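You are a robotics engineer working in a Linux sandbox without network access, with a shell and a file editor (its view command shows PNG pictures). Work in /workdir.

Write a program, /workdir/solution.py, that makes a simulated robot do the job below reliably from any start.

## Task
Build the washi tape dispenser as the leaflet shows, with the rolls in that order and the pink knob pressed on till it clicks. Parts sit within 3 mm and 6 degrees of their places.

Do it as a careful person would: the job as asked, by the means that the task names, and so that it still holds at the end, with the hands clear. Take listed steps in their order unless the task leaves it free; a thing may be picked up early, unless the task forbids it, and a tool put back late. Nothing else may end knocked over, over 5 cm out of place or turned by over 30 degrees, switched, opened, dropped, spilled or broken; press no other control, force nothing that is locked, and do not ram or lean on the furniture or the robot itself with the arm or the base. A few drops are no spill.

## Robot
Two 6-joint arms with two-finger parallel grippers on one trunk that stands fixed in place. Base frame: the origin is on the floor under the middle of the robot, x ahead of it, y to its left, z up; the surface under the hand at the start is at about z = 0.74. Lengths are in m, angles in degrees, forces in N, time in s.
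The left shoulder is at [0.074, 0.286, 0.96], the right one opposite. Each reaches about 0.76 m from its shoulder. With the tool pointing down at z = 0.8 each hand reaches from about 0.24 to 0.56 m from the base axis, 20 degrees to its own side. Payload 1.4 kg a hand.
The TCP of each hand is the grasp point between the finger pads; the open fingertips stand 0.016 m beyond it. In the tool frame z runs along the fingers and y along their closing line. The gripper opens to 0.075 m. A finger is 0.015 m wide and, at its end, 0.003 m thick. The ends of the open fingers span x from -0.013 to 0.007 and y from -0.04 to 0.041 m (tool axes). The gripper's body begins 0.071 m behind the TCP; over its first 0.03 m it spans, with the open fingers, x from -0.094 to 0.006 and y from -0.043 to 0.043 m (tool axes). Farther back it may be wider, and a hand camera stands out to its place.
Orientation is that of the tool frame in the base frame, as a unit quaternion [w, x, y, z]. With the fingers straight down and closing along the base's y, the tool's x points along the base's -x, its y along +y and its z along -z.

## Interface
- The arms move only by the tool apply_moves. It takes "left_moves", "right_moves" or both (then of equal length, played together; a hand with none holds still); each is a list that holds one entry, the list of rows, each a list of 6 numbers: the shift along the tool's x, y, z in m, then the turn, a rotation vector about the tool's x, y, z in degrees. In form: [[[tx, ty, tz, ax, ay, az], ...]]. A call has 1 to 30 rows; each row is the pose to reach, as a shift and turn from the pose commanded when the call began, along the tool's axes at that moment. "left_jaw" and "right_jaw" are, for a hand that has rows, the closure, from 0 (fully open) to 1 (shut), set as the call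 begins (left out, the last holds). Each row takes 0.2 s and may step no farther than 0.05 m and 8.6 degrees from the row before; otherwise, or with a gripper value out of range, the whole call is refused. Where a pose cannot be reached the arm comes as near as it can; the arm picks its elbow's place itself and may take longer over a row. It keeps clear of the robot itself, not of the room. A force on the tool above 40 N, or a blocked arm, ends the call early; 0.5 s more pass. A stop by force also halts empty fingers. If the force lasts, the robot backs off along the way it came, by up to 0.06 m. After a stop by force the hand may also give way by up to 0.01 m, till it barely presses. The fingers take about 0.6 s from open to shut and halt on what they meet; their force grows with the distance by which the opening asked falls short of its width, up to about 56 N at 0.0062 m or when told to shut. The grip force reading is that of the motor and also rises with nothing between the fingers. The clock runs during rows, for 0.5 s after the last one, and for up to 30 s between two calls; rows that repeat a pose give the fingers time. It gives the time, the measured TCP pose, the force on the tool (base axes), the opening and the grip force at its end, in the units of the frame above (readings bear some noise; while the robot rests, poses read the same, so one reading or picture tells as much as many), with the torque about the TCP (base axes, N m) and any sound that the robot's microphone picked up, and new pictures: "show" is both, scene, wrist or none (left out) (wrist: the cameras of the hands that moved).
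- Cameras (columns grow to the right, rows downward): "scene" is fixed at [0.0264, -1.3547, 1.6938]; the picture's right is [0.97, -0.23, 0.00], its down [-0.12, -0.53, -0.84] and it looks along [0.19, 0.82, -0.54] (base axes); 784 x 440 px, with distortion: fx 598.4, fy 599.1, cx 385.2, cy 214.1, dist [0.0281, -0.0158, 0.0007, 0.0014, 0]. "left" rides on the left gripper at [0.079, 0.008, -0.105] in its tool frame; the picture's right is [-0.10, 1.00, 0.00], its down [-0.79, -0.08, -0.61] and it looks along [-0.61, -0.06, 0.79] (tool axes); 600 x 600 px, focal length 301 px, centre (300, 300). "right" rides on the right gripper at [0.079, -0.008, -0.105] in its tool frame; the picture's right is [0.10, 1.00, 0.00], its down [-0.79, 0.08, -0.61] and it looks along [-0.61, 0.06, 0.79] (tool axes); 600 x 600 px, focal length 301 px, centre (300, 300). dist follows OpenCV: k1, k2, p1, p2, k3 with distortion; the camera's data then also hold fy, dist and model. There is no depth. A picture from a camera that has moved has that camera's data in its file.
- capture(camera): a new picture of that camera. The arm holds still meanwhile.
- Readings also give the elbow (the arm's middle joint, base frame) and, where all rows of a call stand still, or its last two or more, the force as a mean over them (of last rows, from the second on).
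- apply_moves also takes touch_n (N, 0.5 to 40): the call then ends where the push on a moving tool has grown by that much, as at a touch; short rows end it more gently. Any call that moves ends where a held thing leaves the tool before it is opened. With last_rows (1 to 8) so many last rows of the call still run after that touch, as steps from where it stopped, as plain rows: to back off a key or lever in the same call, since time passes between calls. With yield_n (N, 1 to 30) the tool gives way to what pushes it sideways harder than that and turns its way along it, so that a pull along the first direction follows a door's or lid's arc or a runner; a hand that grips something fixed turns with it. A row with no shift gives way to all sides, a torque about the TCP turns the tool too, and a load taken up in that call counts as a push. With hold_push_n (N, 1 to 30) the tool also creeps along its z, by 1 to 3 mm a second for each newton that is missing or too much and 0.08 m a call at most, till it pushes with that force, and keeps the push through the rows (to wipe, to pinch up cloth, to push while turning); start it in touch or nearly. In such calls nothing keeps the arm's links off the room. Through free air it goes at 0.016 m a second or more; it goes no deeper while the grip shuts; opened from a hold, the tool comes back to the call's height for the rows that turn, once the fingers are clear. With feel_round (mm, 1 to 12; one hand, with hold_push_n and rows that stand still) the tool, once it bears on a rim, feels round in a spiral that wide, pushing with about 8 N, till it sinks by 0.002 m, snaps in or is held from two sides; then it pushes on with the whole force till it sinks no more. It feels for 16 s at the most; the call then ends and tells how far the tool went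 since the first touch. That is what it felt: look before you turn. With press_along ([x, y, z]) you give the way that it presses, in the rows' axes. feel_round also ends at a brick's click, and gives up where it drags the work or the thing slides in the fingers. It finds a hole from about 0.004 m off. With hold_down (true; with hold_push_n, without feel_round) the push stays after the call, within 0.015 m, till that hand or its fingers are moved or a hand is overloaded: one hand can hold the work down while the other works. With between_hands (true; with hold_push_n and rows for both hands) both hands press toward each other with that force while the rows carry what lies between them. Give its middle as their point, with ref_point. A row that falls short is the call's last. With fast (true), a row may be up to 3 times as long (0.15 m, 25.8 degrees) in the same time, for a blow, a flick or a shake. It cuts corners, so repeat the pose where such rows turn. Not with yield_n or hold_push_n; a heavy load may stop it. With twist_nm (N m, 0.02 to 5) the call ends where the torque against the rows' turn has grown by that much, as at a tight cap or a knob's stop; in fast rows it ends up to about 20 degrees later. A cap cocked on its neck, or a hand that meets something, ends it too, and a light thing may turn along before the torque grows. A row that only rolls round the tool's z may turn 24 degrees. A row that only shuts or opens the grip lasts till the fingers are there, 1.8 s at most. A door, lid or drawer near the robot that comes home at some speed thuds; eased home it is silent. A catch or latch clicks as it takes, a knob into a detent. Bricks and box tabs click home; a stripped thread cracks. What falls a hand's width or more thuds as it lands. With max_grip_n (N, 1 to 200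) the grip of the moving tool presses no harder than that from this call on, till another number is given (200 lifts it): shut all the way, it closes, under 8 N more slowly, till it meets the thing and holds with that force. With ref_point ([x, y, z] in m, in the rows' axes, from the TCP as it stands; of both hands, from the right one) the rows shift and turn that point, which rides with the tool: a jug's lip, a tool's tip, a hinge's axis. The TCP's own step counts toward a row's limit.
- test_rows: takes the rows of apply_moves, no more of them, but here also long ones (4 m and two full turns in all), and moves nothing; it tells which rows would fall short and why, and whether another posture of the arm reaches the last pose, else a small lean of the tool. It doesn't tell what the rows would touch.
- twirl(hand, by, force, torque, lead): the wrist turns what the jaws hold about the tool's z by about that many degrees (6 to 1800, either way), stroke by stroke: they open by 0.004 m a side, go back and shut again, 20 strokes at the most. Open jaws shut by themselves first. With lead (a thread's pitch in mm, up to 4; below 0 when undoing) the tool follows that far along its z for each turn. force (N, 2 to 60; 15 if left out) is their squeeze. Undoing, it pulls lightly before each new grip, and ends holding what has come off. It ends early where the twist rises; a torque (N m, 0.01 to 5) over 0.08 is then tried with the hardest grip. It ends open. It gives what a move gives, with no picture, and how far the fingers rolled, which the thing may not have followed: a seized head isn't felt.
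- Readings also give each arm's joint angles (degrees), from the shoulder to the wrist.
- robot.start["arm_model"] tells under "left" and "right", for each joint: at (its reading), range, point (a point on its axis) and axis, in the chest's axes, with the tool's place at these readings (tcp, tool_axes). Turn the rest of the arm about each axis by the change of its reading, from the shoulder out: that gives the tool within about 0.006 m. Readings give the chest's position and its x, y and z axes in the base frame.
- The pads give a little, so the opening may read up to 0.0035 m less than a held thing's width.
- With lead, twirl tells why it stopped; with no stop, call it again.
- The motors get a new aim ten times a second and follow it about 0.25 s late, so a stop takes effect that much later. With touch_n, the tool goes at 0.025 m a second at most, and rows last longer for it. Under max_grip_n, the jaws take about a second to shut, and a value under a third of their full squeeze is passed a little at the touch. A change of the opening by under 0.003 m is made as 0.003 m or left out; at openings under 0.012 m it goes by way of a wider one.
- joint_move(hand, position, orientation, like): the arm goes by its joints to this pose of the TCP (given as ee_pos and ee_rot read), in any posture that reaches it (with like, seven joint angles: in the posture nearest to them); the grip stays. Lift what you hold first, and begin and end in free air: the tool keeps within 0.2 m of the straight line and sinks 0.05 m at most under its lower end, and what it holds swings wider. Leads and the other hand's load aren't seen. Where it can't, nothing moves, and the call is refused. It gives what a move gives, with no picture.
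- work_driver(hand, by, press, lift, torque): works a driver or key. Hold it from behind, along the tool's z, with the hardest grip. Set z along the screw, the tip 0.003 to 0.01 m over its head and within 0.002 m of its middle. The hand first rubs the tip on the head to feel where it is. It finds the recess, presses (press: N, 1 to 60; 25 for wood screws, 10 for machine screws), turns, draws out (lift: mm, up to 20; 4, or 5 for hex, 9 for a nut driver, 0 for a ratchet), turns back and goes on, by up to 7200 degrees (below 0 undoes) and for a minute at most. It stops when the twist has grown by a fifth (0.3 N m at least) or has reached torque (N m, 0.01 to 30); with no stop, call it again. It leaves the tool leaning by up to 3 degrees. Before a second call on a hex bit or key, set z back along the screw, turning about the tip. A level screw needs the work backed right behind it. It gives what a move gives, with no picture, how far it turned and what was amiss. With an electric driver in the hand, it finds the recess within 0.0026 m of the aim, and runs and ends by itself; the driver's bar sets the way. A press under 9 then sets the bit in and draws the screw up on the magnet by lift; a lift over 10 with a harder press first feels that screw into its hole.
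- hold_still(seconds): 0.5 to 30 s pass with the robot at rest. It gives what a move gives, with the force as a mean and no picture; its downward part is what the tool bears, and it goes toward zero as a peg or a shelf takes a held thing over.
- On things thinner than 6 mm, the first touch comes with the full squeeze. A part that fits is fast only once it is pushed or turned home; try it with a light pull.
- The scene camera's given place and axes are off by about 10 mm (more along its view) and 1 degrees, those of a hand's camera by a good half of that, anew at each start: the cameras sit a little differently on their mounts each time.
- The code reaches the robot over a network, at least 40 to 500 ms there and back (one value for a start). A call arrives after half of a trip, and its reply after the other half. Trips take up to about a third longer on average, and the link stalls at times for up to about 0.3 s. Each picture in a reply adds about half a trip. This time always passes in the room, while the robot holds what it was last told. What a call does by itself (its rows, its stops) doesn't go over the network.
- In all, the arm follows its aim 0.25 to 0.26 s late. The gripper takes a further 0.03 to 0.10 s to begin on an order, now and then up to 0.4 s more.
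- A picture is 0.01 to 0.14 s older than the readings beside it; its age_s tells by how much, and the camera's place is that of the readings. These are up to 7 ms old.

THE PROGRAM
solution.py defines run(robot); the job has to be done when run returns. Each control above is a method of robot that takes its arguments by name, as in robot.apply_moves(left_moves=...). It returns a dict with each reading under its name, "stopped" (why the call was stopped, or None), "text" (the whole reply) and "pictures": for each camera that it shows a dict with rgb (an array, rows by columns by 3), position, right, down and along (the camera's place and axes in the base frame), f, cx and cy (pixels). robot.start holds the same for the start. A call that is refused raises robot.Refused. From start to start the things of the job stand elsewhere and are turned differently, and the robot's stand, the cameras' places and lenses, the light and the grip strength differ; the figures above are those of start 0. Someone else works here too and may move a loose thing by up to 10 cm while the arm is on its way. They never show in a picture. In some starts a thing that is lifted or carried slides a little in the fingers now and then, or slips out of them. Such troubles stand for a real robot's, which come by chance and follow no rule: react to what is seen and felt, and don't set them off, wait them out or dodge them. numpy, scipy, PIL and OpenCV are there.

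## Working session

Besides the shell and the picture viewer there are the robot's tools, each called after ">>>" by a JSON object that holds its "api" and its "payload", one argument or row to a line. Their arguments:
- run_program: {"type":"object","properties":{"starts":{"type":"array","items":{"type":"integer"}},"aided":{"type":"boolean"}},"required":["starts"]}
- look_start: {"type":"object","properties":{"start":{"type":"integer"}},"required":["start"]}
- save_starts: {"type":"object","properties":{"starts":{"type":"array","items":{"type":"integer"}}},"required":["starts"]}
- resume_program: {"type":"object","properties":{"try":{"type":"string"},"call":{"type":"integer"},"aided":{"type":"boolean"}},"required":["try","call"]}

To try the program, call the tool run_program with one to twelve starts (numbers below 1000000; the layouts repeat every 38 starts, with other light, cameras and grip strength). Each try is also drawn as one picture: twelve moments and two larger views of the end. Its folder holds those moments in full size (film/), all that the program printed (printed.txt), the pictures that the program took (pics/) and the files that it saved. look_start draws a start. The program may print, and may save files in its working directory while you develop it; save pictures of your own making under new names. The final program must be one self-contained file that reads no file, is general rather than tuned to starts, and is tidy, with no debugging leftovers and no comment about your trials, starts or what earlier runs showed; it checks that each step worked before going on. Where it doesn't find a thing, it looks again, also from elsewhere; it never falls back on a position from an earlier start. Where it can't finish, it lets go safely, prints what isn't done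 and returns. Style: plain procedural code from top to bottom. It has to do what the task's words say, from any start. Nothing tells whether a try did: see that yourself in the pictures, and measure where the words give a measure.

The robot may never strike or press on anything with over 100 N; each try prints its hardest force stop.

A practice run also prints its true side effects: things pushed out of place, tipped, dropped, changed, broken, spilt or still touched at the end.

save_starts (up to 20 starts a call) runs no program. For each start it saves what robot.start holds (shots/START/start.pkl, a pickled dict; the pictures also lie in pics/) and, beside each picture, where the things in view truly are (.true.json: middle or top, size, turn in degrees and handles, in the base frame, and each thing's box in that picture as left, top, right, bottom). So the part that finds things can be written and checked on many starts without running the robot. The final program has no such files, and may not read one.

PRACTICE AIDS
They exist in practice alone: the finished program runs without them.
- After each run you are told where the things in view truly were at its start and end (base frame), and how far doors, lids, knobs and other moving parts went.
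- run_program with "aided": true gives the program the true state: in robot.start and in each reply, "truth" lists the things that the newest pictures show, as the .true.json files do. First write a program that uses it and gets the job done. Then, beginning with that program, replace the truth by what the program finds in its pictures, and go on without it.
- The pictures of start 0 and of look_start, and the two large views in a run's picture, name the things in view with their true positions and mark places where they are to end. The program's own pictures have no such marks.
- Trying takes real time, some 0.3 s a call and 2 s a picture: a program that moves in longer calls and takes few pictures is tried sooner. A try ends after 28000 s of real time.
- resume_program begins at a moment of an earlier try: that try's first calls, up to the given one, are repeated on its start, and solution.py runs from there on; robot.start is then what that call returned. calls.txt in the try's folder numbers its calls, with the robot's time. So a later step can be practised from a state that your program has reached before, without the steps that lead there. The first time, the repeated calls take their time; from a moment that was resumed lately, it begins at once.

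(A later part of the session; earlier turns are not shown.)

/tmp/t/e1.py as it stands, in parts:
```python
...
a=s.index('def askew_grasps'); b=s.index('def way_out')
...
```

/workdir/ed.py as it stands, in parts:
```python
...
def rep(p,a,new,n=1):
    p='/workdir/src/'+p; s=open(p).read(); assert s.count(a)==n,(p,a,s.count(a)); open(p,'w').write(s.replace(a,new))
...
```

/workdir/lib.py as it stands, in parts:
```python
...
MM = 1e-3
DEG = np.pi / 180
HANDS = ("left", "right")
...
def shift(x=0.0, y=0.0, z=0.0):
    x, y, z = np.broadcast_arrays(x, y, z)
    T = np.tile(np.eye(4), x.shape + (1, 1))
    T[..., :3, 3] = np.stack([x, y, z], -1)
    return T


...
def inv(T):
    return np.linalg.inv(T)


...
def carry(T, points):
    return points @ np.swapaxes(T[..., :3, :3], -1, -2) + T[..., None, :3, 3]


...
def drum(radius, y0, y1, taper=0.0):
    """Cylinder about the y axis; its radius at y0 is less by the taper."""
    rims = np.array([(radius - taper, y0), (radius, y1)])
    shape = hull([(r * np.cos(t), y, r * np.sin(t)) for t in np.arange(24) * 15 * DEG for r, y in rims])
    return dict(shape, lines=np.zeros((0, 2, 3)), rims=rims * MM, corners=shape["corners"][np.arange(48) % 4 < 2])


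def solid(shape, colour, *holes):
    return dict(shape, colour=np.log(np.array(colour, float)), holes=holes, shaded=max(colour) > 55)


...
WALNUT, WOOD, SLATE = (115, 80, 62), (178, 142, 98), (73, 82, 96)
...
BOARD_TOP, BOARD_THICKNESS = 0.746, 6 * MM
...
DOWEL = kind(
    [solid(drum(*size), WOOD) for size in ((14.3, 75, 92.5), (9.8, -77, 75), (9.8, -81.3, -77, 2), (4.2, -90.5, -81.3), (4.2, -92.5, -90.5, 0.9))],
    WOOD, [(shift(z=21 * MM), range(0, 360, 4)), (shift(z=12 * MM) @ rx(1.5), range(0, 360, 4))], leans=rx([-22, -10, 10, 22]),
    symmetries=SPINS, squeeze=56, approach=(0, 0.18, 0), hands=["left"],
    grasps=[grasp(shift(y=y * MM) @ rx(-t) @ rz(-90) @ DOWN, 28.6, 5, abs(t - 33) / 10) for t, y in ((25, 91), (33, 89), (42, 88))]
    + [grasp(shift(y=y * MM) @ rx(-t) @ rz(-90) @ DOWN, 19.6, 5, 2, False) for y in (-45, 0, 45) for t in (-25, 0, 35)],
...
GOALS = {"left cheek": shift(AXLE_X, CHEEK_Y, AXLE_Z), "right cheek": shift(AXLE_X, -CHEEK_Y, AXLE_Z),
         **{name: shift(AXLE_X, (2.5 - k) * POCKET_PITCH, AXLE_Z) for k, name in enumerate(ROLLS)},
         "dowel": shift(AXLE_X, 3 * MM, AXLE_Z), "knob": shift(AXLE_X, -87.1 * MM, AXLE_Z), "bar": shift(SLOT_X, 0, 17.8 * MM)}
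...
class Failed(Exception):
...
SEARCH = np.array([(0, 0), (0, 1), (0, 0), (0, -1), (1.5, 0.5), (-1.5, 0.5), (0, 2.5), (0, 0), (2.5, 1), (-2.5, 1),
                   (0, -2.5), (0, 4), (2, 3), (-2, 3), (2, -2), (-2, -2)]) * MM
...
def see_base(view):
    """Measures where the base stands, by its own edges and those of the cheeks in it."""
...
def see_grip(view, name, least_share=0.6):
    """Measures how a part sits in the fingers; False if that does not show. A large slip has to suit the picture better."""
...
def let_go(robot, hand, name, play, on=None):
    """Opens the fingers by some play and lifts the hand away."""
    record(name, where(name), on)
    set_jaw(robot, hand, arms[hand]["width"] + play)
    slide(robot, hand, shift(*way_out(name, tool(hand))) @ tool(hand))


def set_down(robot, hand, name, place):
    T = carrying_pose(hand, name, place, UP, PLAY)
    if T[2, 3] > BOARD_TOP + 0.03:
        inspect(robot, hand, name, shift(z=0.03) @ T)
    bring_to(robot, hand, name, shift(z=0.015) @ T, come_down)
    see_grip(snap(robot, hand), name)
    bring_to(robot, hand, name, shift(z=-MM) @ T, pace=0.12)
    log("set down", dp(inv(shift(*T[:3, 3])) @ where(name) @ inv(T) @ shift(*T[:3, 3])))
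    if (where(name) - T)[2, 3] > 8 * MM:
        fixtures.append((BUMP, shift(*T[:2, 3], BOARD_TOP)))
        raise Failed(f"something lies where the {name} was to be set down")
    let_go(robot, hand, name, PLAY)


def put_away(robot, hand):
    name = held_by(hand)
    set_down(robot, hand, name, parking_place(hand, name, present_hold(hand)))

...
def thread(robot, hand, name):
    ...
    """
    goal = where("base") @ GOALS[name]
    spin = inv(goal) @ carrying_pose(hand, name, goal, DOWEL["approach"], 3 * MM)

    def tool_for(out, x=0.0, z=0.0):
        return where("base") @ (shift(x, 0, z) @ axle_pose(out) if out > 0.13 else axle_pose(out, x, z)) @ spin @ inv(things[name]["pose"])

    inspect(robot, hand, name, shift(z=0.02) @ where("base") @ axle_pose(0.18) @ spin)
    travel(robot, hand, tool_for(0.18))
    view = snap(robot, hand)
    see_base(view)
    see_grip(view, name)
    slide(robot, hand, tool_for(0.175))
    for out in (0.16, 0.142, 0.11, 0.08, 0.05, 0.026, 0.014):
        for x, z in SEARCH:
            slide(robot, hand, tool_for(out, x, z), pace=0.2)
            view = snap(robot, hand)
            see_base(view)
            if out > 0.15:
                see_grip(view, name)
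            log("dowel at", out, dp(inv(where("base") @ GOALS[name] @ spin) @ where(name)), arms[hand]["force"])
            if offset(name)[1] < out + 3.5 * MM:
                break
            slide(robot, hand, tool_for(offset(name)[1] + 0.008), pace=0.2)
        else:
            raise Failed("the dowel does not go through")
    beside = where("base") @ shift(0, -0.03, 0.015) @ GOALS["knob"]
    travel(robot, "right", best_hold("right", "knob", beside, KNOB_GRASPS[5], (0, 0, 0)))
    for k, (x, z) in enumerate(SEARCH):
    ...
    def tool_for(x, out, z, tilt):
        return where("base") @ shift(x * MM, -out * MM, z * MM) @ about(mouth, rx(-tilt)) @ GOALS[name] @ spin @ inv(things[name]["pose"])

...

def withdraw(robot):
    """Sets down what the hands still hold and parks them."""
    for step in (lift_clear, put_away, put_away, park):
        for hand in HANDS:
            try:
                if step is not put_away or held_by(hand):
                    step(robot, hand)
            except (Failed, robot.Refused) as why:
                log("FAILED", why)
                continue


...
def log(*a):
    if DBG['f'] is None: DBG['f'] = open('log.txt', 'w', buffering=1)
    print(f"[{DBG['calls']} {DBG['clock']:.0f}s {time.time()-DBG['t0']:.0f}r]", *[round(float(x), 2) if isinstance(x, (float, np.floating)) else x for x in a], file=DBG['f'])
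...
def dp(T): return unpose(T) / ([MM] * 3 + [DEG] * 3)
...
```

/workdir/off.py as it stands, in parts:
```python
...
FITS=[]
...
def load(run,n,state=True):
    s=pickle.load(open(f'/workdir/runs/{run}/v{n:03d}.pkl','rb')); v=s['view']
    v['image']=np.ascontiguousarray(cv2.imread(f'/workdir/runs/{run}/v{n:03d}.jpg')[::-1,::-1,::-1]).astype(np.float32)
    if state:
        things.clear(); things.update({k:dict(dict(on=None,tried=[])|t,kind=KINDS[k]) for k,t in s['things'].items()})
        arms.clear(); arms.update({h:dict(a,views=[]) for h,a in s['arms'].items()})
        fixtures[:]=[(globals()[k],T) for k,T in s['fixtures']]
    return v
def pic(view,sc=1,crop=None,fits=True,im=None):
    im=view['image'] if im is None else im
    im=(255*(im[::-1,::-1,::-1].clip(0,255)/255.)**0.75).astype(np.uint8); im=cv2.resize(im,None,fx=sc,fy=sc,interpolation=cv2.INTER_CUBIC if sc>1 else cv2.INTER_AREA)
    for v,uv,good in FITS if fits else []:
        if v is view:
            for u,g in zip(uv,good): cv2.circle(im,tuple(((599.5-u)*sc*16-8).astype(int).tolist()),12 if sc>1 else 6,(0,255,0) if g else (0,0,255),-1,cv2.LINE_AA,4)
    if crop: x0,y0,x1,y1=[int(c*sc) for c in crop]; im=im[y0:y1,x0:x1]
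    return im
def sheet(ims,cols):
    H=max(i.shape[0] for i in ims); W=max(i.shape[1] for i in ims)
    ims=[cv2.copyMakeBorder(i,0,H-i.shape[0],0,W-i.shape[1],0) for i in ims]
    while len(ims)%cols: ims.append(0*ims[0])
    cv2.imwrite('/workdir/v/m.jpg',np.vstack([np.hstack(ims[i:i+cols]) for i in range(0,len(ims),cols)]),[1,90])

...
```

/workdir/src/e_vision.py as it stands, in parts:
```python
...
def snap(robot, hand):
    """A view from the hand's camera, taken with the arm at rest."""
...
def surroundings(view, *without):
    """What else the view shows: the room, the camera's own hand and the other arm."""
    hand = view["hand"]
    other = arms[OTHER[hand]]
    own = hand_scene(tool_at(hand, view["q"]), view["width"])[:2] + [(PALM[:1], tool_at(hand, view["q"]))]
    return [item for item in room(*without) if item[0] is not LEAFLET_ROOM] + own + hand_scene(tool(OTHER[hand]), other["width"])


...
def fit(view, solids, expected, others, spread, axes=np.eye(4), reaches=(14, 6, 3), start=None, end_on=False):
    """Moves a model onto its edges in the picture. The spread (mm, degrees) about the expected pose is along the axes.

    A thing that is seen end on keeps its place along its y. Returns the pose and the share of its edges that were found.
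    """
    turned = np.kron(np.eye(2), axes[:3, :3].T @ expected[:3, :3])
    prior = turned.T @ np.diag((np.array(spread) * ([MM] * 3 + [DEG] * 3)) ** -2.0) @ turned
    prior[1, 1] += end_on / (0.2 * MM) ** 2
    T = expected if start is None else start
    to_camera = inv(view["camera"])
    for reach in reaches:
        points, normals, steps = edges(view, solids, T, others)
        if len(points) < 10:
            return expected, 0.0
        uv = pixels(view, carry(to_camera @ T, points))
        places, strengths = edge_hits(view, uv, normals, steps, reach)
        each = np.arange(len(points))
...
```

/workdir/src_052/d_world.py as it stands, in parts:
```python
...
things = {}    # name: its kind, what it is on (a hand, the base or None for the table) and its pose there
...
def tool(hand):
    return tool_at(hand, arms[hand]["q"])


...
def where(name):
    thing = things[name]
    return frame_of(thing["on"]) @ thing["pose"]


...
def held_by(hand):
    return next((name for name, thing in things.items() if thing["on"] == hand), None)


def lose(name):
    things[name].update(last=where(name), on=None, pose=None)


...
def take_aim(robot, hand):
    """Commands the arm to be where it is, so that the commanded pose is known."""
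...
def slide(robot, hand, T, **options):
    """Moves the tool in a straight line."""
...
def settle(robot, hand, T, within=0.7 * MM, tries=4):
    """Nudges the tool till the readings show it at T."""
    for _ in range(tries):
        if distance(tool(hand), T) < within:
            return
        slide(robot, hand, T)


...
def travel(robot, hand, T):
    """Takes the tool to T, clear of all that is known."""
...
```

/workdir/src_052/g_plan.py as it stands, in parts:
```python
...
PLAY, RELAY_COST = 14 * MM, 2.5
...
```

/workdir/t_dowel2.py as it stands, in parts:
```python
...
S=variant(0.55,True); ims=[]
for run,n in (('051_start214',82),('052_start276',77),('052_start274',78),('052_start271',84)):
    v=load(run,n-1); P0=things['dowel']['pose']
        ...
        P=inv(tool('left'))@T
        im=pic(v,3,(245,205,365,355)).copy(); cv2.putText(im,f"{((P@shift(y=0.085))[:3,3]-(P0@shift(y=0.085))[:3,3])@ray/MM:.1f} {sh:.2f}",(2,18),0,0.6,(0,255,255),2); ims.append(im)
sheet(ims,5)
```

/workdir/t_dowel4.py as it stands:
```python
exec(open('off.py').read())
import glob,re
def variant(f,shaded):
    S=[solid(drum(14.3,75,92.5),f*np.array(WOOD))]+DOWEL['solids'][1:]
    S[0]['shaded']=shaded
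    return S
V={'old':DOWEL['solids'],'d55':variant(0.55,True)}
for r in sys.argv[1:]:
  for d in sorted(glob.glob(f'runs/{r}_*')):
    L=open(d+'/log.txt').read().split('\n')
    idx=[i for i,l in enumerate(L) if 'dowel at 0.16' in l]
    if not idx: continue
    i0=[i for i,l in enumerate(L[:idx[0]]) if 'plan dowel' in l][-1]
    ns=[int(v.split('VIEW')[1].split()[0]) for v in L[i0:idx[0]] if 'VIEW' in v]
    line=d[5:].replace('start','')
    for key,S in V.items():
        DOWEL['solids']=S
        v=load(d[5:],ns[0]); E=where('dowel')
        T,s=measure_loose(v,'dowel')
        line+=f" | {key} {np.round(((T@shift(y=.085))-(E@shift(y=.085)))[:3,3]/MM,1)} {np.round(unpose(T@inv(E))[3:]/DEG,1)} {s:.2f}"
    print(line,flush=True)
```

```bash
cd /workdir; python3 - <<'E'
exec(open('/workdir/ed.py').read())
rep(E,'''    prior[1, 1] += end_on / (0.2 * MM) ** 2
''','''    prior += np.diag([0, MM**-2, 0, 0, DEG**-2, 0]) * 25 * end_on
''')
rep(E,'''A thing that is seen end on keeps its place along its y. Returns the pose and the share of its edges that were found.''','''A rod that is seen end on is not moved along or about its axis. Returns the pose and the share of its edges that were found.''')
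rep(H,'''    travel(robot, hand, tool_for(0.18))
    view = snap(robot, hand)
    see_base(view)
    see_grip(view, name)
    slide(robot, hand, tool_for(0.175))
    for out in (0.16, 0.142, 0.11, 0.08, 0.05, 0.026, 0.014):
        for x, z in SEARCH:
            slide(robot, hand, tool_for(out, x, z), pace=0.2)
            view = snap(robot, hand)
            see_base(view)
            if out > 0.15:
                see_grip(view, name)
            log(''','''    for out, move in ((0.18, travel), (0.175, slide)):
        move(robot, hand, tool_for(out))
        view = snap(robot, hand)
        see_base(view)
        see_grip(view, name)
    for out in (0.142, 0.11, 0.08, 0.05, 0.026, 0.014):
        for x, z in SEARCH:
            if out > 0.13:
                settle(robot, hand, tool_for(0.162, x, z), MM)
                log("dowel before", dp(inv(where("base") @ GOALS[name] @ spin) @ where(name)))
            slide(robot, hand, tool_for(out, x, z), pace=0.2)
            see_base(snap(robot, hand))
            log(''')
rep(H,'''    let_go(robot, hand, name, PLAY)


def put_away''','''    let_go(robot, hand, name, PLAY)
    if name == "dowel":
        lose(name)


def put_away''')
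rep(H,'''def withdraw(robot):
    """Sets down what the hands still hold and parks them."""
    for step in (lift_clear, put_away, put_away, park):
        for hand in HANDS:
            try:
                if step is not put_away or held_by(hand):
''','''def lower_and_release(robot, hand):
    """Lowers what the hand holds till it rests on something, and lets go."""
    name = held_by(hand)
    height = carry(where(name), things[name]["kind"]["skin"])[:, 2].min() - BOARD_TOP
    slide(robot, hand, shift(z=-height) @ tool(hand), pace=0.12, touch_n=5)
    take_aim(robot, hand)
    let_go(robot, hand, name, PLAY)


def withdraw(robot):
    """Sets down what the hands still hold and parks them."""
    for step in (lift_clear, put_away, put_away, lower_and_release, park):
        for hand in HANDS:
            try:
                if step in (lift_clear, park) or held_by(hand):
''')
E
python3 build.py; (python3 t_dowel4.py 051 > /tmp/a1.txt &  python3 t_dowel4.py 052 > /tmp/a2.txt; wait); cat /tmp/a1.txt /tmp/a2.txt | tr -s ' ' | cut -d'|' -f1,2; cat src/g_plan.py | sed -n 60,160p; sed -n 1,94p src/d_world.py
```

```text
051_214 | old [ 1.4 -0. -1.3] [-0.4 -0. 0.2] 0.76 
051_221 | old [ 1.3 -4.2 -3.1] [-0.8 -0.3 -0.4] 0.83 
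051_224 | old [ 2. -0.1 1.5] [ 0.6 -0. -0.1] 0.91 
051_231 | old [ 2.3 -0.1 0.2] [ 0.2 0. -0.6] 0.81 
051_243 | old [ 0.3 -0. 0.4] [ 0.4 0. -0. ] 0.80 
051_248 | old [ 1.2 -3.3 -2. ] [-0.4 -0.1 -0.2] 0.86 
051_251 | old [ 4.3 -6.6 -2.9] [-0.7 0.1 -0.2] 0.78 
051_252 | old [ 2.3 -4.2 -1.5] [-0.5 0. -0.1] 0.78 
051_257 | old [ 2.2 -0.1 2.2] [ 1.5 -0. 1. ] 0.77 
051_258 | old [ 1.3 -0. -2.1] [-0.7 0. -0.2] 0.74 
051_260 | old [ 1.2 -0.1 0.1] [-0.1 0. -0.2] 0.69 
051_265 | old [ 1. -0. 0.4] [ 0.2 0. -0.1] 0.72 
052_267 | old [ 1.8 -0. 0.1] [-0. -0. -0.1] 0.81 
052_268 | old [ 2.1 -0. -0.9] [-0.5 0. -0.6] 0.72 
052_270 | old [ 2.3 -0.1 1. ] [ 0.2 -0. -0.1] 0.84 
052_271 | old [ 0.2 -3.1 -3.1] [-0.8 0.1 0.4] 0.84 
052_273 | old [ 1.4 -0.1 -1.4] [-0.4 0. -0.4] 0.75 
052_274 | old [ 2.5 -4.3 -2.7] [-0.9 -0. -0.2] 0.80 
052_275 | old [ 0.9 -0.1 -0. ] [ 0.1 -0. 0.1] 0.88 
052_276 | old [ 2.2 -6.7 -4.7] [-1. 0.5 0. ] 0.82 
052_277 | old [ 0.5 -0. -1.4] [-0.3 0. -0.4] 0.73 
052_278 | old [ 1.4 -0.1 0.6] [ 0.6 -0. 0.2] 0.74 
052_279 | old [ 0.6 -0. -0. ] [-0.1 0. -0.2] 0.76 
052_297 | old [ 2.2 -5.5 -4.5] [-1. -0.6 -0.3] 0.79 
        if len(spots) < 8 and all(np.linalg.norm(spot - other) > 0.05 for other in spots):
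            spots.append(spot)
    rests = np.array([rz(yaw) @ rest for rest, yaws in what["stands"] for yaw in yaws])
    places = products(shift(*np.array(spots)[:, :2].T, BOARD_TOP), rests)
    points = carry(places, what["skin"])
    return places[(clearance(points, scene, 0.02).min(1) > 0.012) & on_board(points.reshape(-1, 3)).reshape(len(places), -1).all(1)]


def parking_place(hand, name, hold):
    """Where to leave a part that is held so: lying low and, if that can be, out of the hands' way."""
    for way in (HAND_ROOM, KNOB_ROOM, []):
        places = resting_places(name, way)
        if len(places):
            costs = hold_costs(hand, dict(things[name]["kind"], grasps=[hold]), places, room(name), UP, PLAY)[0][:, 0]
            if np.isfinite(costs.min()):
                return places[np.argmin(costs + 60 * places[:, 2, 3])]
    raise Failed(f"there is no room to set the {name} down")


def leaning_plan(name):
    """Like plan, for a part that no plain grasp reaches: the fingers may lean sideways or stay higher."""
    what, T, scene = things[name]["kind"], where(name), room(name)[1:]
    least, best = np.inf, None
    for hold in what["grasps"]:
        plain = T @ what["symmetries"] @ hold["tool"]
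        plain = plain[(plain[:, 2, 2] < -0.3) & (abs(plain[:, 2, 1]) < 0.7)]
        tips = shift(*(plain @ shift(z=0.012))[:, :3, 3].T) @ turn(2, np.arctan2(-plain[:, 0, 1], plain[:, 1, 1]))
        leans = (0, 8, 18, 28, 38) if hold["width"] < 0.02 else (0, 8, 14)
        for lean, up, hand in product(leans, (0, 3 * MM, 6 * MM), HANDS) if len(plain) else ():
            opening = hold["width"] + 0.012 * np.tan(lean * DEG) + 9 * MM
            tools = np.concatenate([about(tips, shift(z=up) @ rx(side * lean)) @ plain for side in (1, -1)])
            cost = reach_cost(hand, tools, UP) + lean / 10 + up / (3 * MM) + 1.5 * things[name]["tried"].count((hand, lean))
            cost[hand_clearance(tools, opening, fixtures[:1]) < 0] = np.inf
            able = np.argsort(cost)[:min(12, (cost < least).sum())]
            if len(able):
                gap = arm_clearance(hand, angles_for(hand, tools[able]), opening, scene)
                cost = cost[able] + np.where(gap > -9 * MM, 2 * np.exp(-np.maximum(gap, -9 * MM) / (3 * MM)), np.inf)
                k = able[cost.argmin()]
                if cost.min() < least:
                    least = cost.min()
                    best = hand, dict(hold, tool=inv(T) @ tools[k], aligned=inv(T) @ shift(z=up) @ plain[k % len(plain)],
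                                      opening=opening, retreat=-0.035 * tools[k, :3, 2], key=lean), None
                    log("askew", name, hand, least, hold["width"] / MM, lean, up / MM, gap[cost.argmin()] / MM)
    if best is None:
        raise Failed(f"the {name} is out of reach")
    return best


def way_out(name, T):
    """How the fingers at T leave a part, and come to it: upward, and backward too if the part stands tall."""
    return UP - 0.035 * T[:3, 2] * (where(name)[2, 3] > BOARD_TOP + 0.055)


def plan(name):
    """The hand and grasp to pick a part with, and where to set it down for a new grasp (None: at its goal), or None."""
    what, goal, scene = things[name]["kind"], where("base") @ GOALS[name], room(name)
    prices = np.array([hold["cost"] for hold in what["grasps"]])
    picks, tools, onward, stops = {}, {}, {}, {hand: [None] * len(prices) for hand in HANDS}
    for hand in HANDS:
        (picks[hand],), (tools[hand],) = hold_costs(hand, what, where(name)[None], scene, UP, PLAY)
        picks[hand] += [0.7 * things[name]["tried"].count((hand, g)) for g in range(len(prices))]
        onward[hand] = hold_costs(hand, what, goal[None], hindrances(name, goal), what["approach"], 3 * MM)[0][0] + prices
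        onward[hand][[hand not in what["hands"] or not hold["final"] for hold in what["grasps"]]] = np.inf
    if all(np.isinf(onward[hand]).all() for hand in HANDS):
        raise Failed(f"the place of the {name} is out of reach")
    direct = min((picks[hand] + onward[hand]).min() for hand in HANDS)
    places = resting_places(name, AXLE_WAY) if direct > RELAY_COST else []
    if len(places):
        there = {hand: hold_costs(hand, what, places, scene, UP, PLAY)[0] for hand in HANDS}
        for _ in range(2):
            remaining = RELAY_COST + np.min([(there[hand] + onward[hand]).min(1) for hand in HANDS], 0)
            for hand in HANDS:
                relayed = there[hand] + remaining[:, None] + prices
                for g in np.flatnonzero(relayed.min(0) < onward[hand]):
                    onward[hand][g], stops[hand][g] = relayed[:, g].min(), places[relayed[:, g].argmin()]
    hand = min(HANDS, key=lambda hand: (picks[hand] + onward[hand]).min())
    g = (picks[hand] + onward[hand]).argmin()
    log("plan", name, hand, g, picks[hand][g], onward[hand][g], None if stops[hand][g] is None else unpose(stops[hand][g]) / ([MM] * 3 + [DEG] * 3))
    if not np.isfinite(picks[hand][g] + onward[hand][g]):
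        return None
    hold, T = what["grasps"][g], tools[hand][g]
    return hand, dict(hold, tool=inv(where(name)) @ T, opening=hold["width"] + PLAY, retreat=way_out(name, T), key=g), stops[hand][g]


def shut_in(name):
    """Whether a loose part near the base will be hard to get at once the parts before it are in place."""
    if distance(where(name), where("base")) > 0.22 or where(name)[0, 3] < where("base")[0, 3]:
        return False
    earlier = list(GOALS)[:list(GOALS).index(name)]
    scenes = room(name), room(name, *earlier) + [(things[key]["kind"]["solids"], where("base") @ GOALS[key]) for key in earlier]
    what = things[name]["kind"]
    now, later = [min((hold_costs(hand, what, where(name)[None], scene, UP, PLAY)[0][0] + [hold["cost"] for hold in what["grasps"]]).min()
                      for hand in HANDS) for scene in scenes]
    return later >= (1 if name == "bar" else now + 2)


def in_the_way(name):
    """The loose parts to move first: those that would be shut in, and those where the dowel or the knob has to pass."""
    loose = [key for key in GOALS if key != name and things[key]["on"] is None and things[key]["pose"] is not None]
    return [key for key in loose if len(things[key]["tried"]) < 4 and shut_in(key)
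            or name in ("dowel", "knob") and clearance(carry(where(key), things[key]["kind"]["skin"]), [(KNOB_ROOM, where("base"))]).min() < 0]


# ---------------------------------------------------------------- what is known of the room

things = {}    # name: its kind, what it is on (a hand, the base or None for the table) and its pose there
fixtures = []  # (solids, pose) of all that stays where it is
sounds = []    # what the microphone has picked up


def tool_at(hand, q):
    """Where the tool truly is at the joint angles q."""
    arm = arms[hand]
    return arm["true_foot"] @ links(q + arm["offsets"])[3]


def angles_for(hand, T):
    arm = arms[hand]
    return angles(inv(arm["true_foot"]) @ T) - arm["offsets"]


def tool(hand):
    return tool_at(hand, arms[hand]["q"])


def leeway(hand, q):
    """Degrees to the nearest joint limit; below zero where the pose is out of reach."""
    stretched = q[..., 2] + arms[hand]["offsets"][2] - LOW[2]
    return np.minimum(np.minimum(q - LOW, HIGH - q).min(-1), stretched) / DEG


def frame_of(holder):
    return np.eye(4) if holder is None else things["base"]["pose"] if holder == "base" else tool(holder)


def where(name):
    thing = things[name]
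    return frame_of(thing["on"]) @ thing["pose"]


def record(name, T, on=None):
    things[name].update(on=on, pose=inv(frame_of(on)) @ T)


def held_by(hand):
    return next((name for name, thing in things.items() if thing["on"] == hand), None)


def lose(name):
    things[name].update(last=where(name), on=None, pose=None)


def arm_scene(hand, q, width):
    arm = arms[hand]
    elbow, forearm, wrist, T = [arm["true_foot"] @ link for link in links(q + arm["offsets"])]
    return hand_scene(T, width) + [(WRIST, wrist), (ARM_LINK, forearm), (ARM_LINK, elbow)]


def room(*without):
    """The scene without the arms and without the named things."""
    return fixtures + [(thing["kind"]["solids"], where(name)) for name, thing in things.items()
                       if name not in without and thing["pose"] is not None]


def obstacles(hand, *without):
    """All that this arm has to keep clear of."""
    other = arms[OTHER[hand]]
    return room(*without, held_by(hand)) + arm_scene(OTHER[hand], other["q"], other["width"])


def clearance(points, scene, enough=0.04):
    """How near each set of points (..., n, 3) comes to the scene."""
    flat = points.reshape(-1, 3)
    gap = np.full(len(flat), enough)
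    low, high = flat.min(0), flat.max(0)
    for solids, T in scene:
        for body in solids:
            corners = carry(T, body["corners"])
            a, b = corners.min(0) - enough, corners.max(0) + enough
            if (a < high).all() and (b > low).all():
                i = np.flatnonzero(((flat > a) & (flat < b)).all(1))
                gap[i] = np.minimum(gap[i], outside(body, (flat[i] - T[:3, 3]) @ T[:3, :3]))
    return gap.reshape(points.shape[:-1])


def hand_clearance(tools, width, scene):
    """The hand's least gap to the scene, less an allowance that grows with the distance from the fingertips."""
    points = hand_skin(width)
    allowance = 0.06 * np.hypot(points[:, 0], points[:, 2] - 0.016)
    return (clearance(carry(tools, points), scene) - allowance).min(-1)


def arm_clearance(hand, q, width, scene, load=None):
    """The same for the whole arm at the joint angles q, with the points of what it holds."""
    arm = arms[hand]
```

```bash
cd /workdir; cat > t_dowel5.py <<'E'
exec(open('off.py').read())
ims=[]
for run in ('051_start221','052_start276','052_start297','052_start271','051_start224'):
    L=open(f'runs/{run}/log.txt').read().split('\n')
    i0=[i for i,l in enumerate(L) if 'plan dowel' in l][-1]
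    n=[int(v.split('VIEW')[1].split()[0]) for v in L[i0:] if 'VIEW' in v][0]
    v=load(run,n); FITS.clear()
    T,sh=fit(v,DOWEL['solids'],where('dowel'),surroundings(v,'dowel'),(5,5,1.5,4,4,5),reaches=(16,8,5,3),end_on=True)
    im=pic(v,4,(250,230,345,440)).copy(); cv2.putText(im,f"{sh:.2f}",(2,18),0,0.6,(0,255,255),2); ims.append(im)
sheet(ims,5)
E
python3 t_dowel5.py
```

```text
(no output)
```

View /workdir/v/m.jpg

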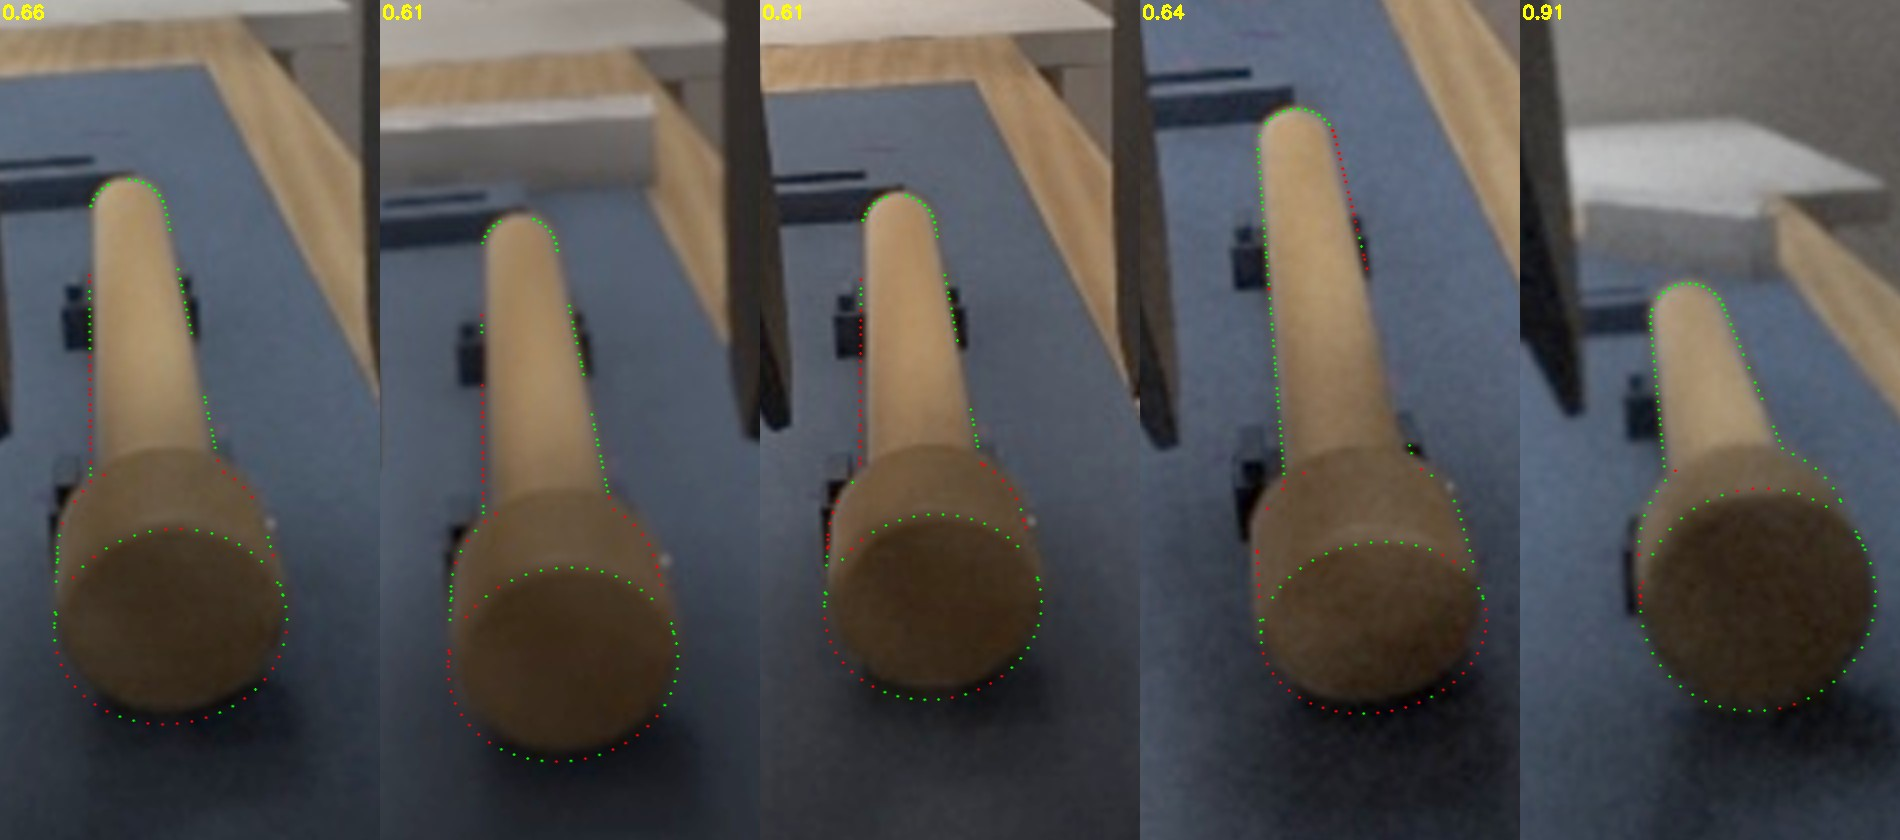

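```bash
cd /workdir; python3 - <<'E'
import json,glob
f=sorted(glob.glob('shots/*/pics/*left*.true.json')+glob.glob('shots/*/*.true.json')+glob.glob('shots/*/pics/*scene*.true.json'))[0]
d=json.load(open(f)); d=d if isinstance(d,list) else d.get('things',d)
print([t for t in d if 'dowel' in str(t.get('name',''))][:1])
E
cat > t_dowel6.py <<'E'
exec(open('off.py').read())
import glob
def model(r,R,c,cf):
    S=[(R,75+cf,92.5-c),(r,-77,75),(r,-81.3,-77,2),(4.2,-90.5,-81.3),(4.2,-92.5,-90.5,0.9)]
    if c: S.append((R-c,92.5-c,92.5,-c))
    if cf: S.append((R,75,75+cf,cf))
    return [solid(drum(*s),WOOD) for s in S]
data=[]
for d in sorted(glob.glob('runs/05[12]_*'))[int(sys.argv[1])::2]:
    run=d[5:]
    L=open(f'runs/{run}/log.txt').read().split('\n')
    i0=[i for i,l in enumerate(L) if 'plan dowel' in l][-1]
    n=[int(v.split('VIEW')[1].split()[0]) for v in L[i0:] if 'VIEW' in v][0]
    v=load(run,n); data.append((v,where('dowel'),surroundings(v,'dowel')))
for p in [(9.8,14.3,0,0),(9.5,14.3,0,0),(9.5,14.3,1,0),(9.5,14.3,1.6,0),(9.5,14.3,2.2,0),(9.5,14.0,1,0),(9.5,14.0,1.6,0),(9.25,14.0,1.6,0),(9.8,14.3,1.6,0),(9.5,14.3,1.6,1),(9.5,14.6,1.6,0)]:
    S=model(*p); a=[];b=[]
    for v,E_,o in data:
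        a.append(fit(v,S,E_,o,(5,5,1.5,4,4,5),reaches=(16,8,5,3),end_on=True)[1])
        T,s=fit(v,S,E_,o,(5,5,3,4,0.2,5),reaches=(16,8,5,3)); b.append(((T-E_)[1,3]/MM,s))
    b=np.array(b); print(p,np.round([np.mean(a),np.min(a)],2),'free y',b[:,0].mean().round(1),b[:,0].std().round(1),b[:,1].mean().round(2),flush=True)
E
(python3 t_dowel6.py 0 > /tmp/a1.txt &  python3 t_dowel6.py 1 > /tmp/a2.txt; wait); paste /tmp/a1.txt /tmp/a2.txt
```

```text
[{'name': 'dowel', 'centre': [0.263, 0.031, 0.767], 'size': [0.029, 0.029, 0.185], 'yaw': 0.0, 'tilt': 90, 'foot_top_z': [0.75, 0.784], 'box': [176, 160, 363, 204]}]
(9.8, 14.3, 0, 0) [0.77 0.67] free y -4.1 1.8 0.83	(9.8, 14.3, 0, 0) [0.69 0.61] free y -4.9 1.6 0.81
(9.5, 14.3, 0, 0) [0.83 0.74] free y -3.7 1.6 0.86	(9.5, 14.3, 0, 0) [0.8  0.72] free y -4.5 1.5 0.84
(9.5, 14.3, 1, 0) [0.79 0.69] free y -1.0 1.5 0.79	(9.5, 14.3, 1, 0) [0.79 0.74] free y -1.8 1.2 0.79
(9.5, 14.3, 1.6, 0) [0.77 0.69] free y -0.9 1.0 0.78	(9.5, 14.3, 1.6, 0) [0.77 0.69] free y -1.8 1.4 0.76
(9.5, 14.3, 2.2, 0) [0.77 0.67] free y -1.3 1.5 0.77	(9.5, 14.3, 2.2, 0) [0.77 0.69] free y -1.4 1.1 0.77
(9.5, 14.0, 1, 0) [0.78 0.69] free y 0.6 1.7 0.79	(9.5, 14.0, 1, 0) [0.76 0.69] free y -0.0 1.3 0.76
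(9.5, 14.0, 1.6, 0) [0.75 0.69] free y 0.5 1.7 0.75	(9.5, 14.0, 1.6, 0) [0.75 0.64] free y -0.9 1.1 0.76
(9.25, 14.0, 1.6, 0) [0.76 0.68] free y 0.8 1.6 0.76	(9.25, 14.0, 1.6, 0) [0.76 0.68] free y -0.5 1.1 0.77
(9.8, 14.3, 1.6, 0) [0.74 0.59] free y -1.1 1.1 0.74	(9.8, 14.3, 1.6, 0) [0.68 0.58] free y -1.7 1.4 0.73
(9.5, 14.3, 1.6, 1) [0.77 0.7 ] free y -0.7 1.0 0.76	(9.5, 14.3, 1.6, 1) [0.78 0.72] free y -0.4 1.3 0.77
(9.5, 14.6, 1.6, 0) [0.73 0.63] free y -3.6 1.3 0.76	(9.5, 14.6, 1.6, 0) [0.74 0.65] free y -4.1 1.2 0.77
```

```bash
cd /workdir; cat > t_dowel7.py <<'E'
exec(open('off.py').read())
import glob
def model(r,R,c,mode,dark=1):
    S=[(r,-77,75),(r,-81.3,-77,1.8),(4.2,-90.5,-81.3),(4.2,-92.5,-90.5,0.9)]
    Hd={'plain':[(R,75,92.5)],'cham':[(R,75,92.5-c),(R-c,92.5-c,92.5,-c)],'cone':[(R-c,75,92.5,-c)],'short':[(R,75,92.5-c)]}[mode]
    return [solid(drum(*s),dark*np.array(WOOD)) for s in Hd]+[solid(drum(*s),WOOD) for s in S]
data=[]
for d in sorted(glob.glob('runs/05[12]_*'))[int(sys.argv[1])::2]:
    run=d[5:]
    L=open(f'runs/{run}/log.txt').read().split('\n')
    i0=[i for i,l in enumerate(L) if 'plan dowel' in l][-1]
    ns=[int(v.split('VIEW')[1].split()[0]) for v in L[i0:] if 'VIEW' in v]
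    v=load(run,ns[0]); E0=where('dowel'); item=[(v,E0,surroundings(v,'dowel'))]
    k=[i for i,l in enumerate(L[i0:]) if 'grip dowel' in l][0]
    n=[int(v.split('VIEW')[1].split()[0]) for v in L[i0:i0+k] if 'VIEW' in v][-1]
    m=np.sum([np.array(l.split('[')[-1].strip(']').split(),float) for l in L[i0:i0+k] if 'measure dowel' in l],0)*MM
    v=load(run,n); E1=where('dowel'); ray=(E1@shift(y=.085))[:3,3]-v['camera'][:3,3]; ray/=np.linalg.norm(ray)
    E1=shift(*(ray*m[1]/abs(ray@E1[:3,1])))@E1   # undo the range part of the look before the grasp
    item.append((v,E1,surroundings(v,'dowel'),tool('left'))); data.append(item)
for p in [(9.8,14.3,0,'plain'),(9.5,14.3,0,'plain'),(9.5,14.3,1.2,'cham'),(9.5,14.3,0.7,'cone'),(9.5,14.3,1.2,'cone'),(9.5,14.3,1.2,'short'),(9.5,14.3,1.2,'cham',.6),(9.5,14.3,0.7,'cone',.6)]:
    S=model(*p); a=[];b=[];c=[];e=[]
    for (v,E_,o),(w,E1,o1,tl) in data:
        a.append(fit(v,S,E_,o,(5,5,1.5,4,4,5),reaches=(16,8,5,3),end_on=True)[1])
        T,s=fit(v,S,E_,o,(5,5,3,4,0.2,5),reaches=(16,8,5,3)); b.append(((T-E_)[1,3]/MM,s))
        c.append(fit(w,S,E1,o1,(1.5,.7,1.5,1,3,1),tl,(6,4,3),end_on=True)[1])
        T,s=fit(w,S,E1,o1,(4,.7,4,1,3,1),tl,(6,4,3)); e.append(((inv(E1)@T)[1,3]/MM,s))
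    b=np.array(b);e=np.array(e); print(p,np.round([np.mean(a),np.min(a)],2),'y',b[:,0].mean().round(1),b[:,0].std().round(1),'| grip',np.round([np.mean(c),np.min(c)],2),'y',e[:,0].mean().round(1),e[:,0].std().round(1),flush=True)
E
(python3 t_dowel7.py 0 > /tmp/a1.txt &  python3 t_dowel7.py 1 > /tmp/a2.txt; wait); cat /tmp/a1.txt; echo; cat /tmp/a2.txt
```

```text
(9.8, 14.3, 0, 'plain') [0.77 0.65] y -4.3 1.8 | grip [0.69 0.58] y -0.8 1.2
(9.5, 14.3, 0, 'plain') [0.84 0.73] y -3.6 1.6 | grip [0.72 0.65] y -0.8 1.3
(9.5, 14.3, 1.2, 'cham') [0.77 0.7 ] y -1.1 1.1 | grip [0.65 0.53] y -1.5 1.1
(9.5, 14.3, 0.7, 'cone') [0.86 0.77] y 0.0 1.7 | grip [0.66 0.56] y 1.7 3.6
(9.5, 14.3, 1.2, 'cone') [0.79 0.68] y 2.1 2.2 | grip [0.68 0.57] y 3.2 4.2
(9.5, 14.3, 1.2, 'short') [0.84 0.76] y -2.7 1.7 | grip [0.72 0.57] y 0.4 1.1
(9.5, 14.3, 1.2, 'cham', 0.6) [0.72 0.66] y -1.0 1.4 | grip [0.72 0.62] y -0.9 1.5
(9.5, 14.3, 0.7, 'cone', 0.6) [0.82 0.78] y -0.1 1.8 | grip [0.75 0.68] y 0.5 1.8

(9.8, 14.3, 0, 'plain') [0.69 0.6 ] y -5.0 1.6 | grip [0.69 0.5 ] y -1.2 1.9
(9.5, 14.3, 0, 'plain') [0.81 0.72] y -4.4 1.5 | grip [0.76 0.58] y -1.1 1.9
(9.5, 14.3, 1.2, 'cham') [0.78 0.72] y -1.4 1.4 | grip [0.65 0.56] y -1.1 2.6
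(9.5, 14.3, 0.7, 'cone') [0.87 0.8 ] y -0.6 1.2 | grip [0.67 0.6 ] y 1.5 4.0
(9.5, 14.3, 1.2, 'cone') [0.8  0.73] y 1.1 1.6 | grip [0.68 0.63] y 1.8 4.7
(9.5, 14.3, 1.2, 'short') [0.81 0.74] y -3.5 1.3 | grip [0.76 0.68] y 0.2 1.9
(9.5, 14.3, 1.2, 'cham', 0.6) [0.7  0.63] y -1.6 1.9 | grip [0.7 0.6] y -0.5 3.0
(9.5, 14.3, 0.7, 'cone', 0.6) [0.81 0.76] y -1.4 1.7 | grip [0.73 0.68] y -0.1 1.5
```

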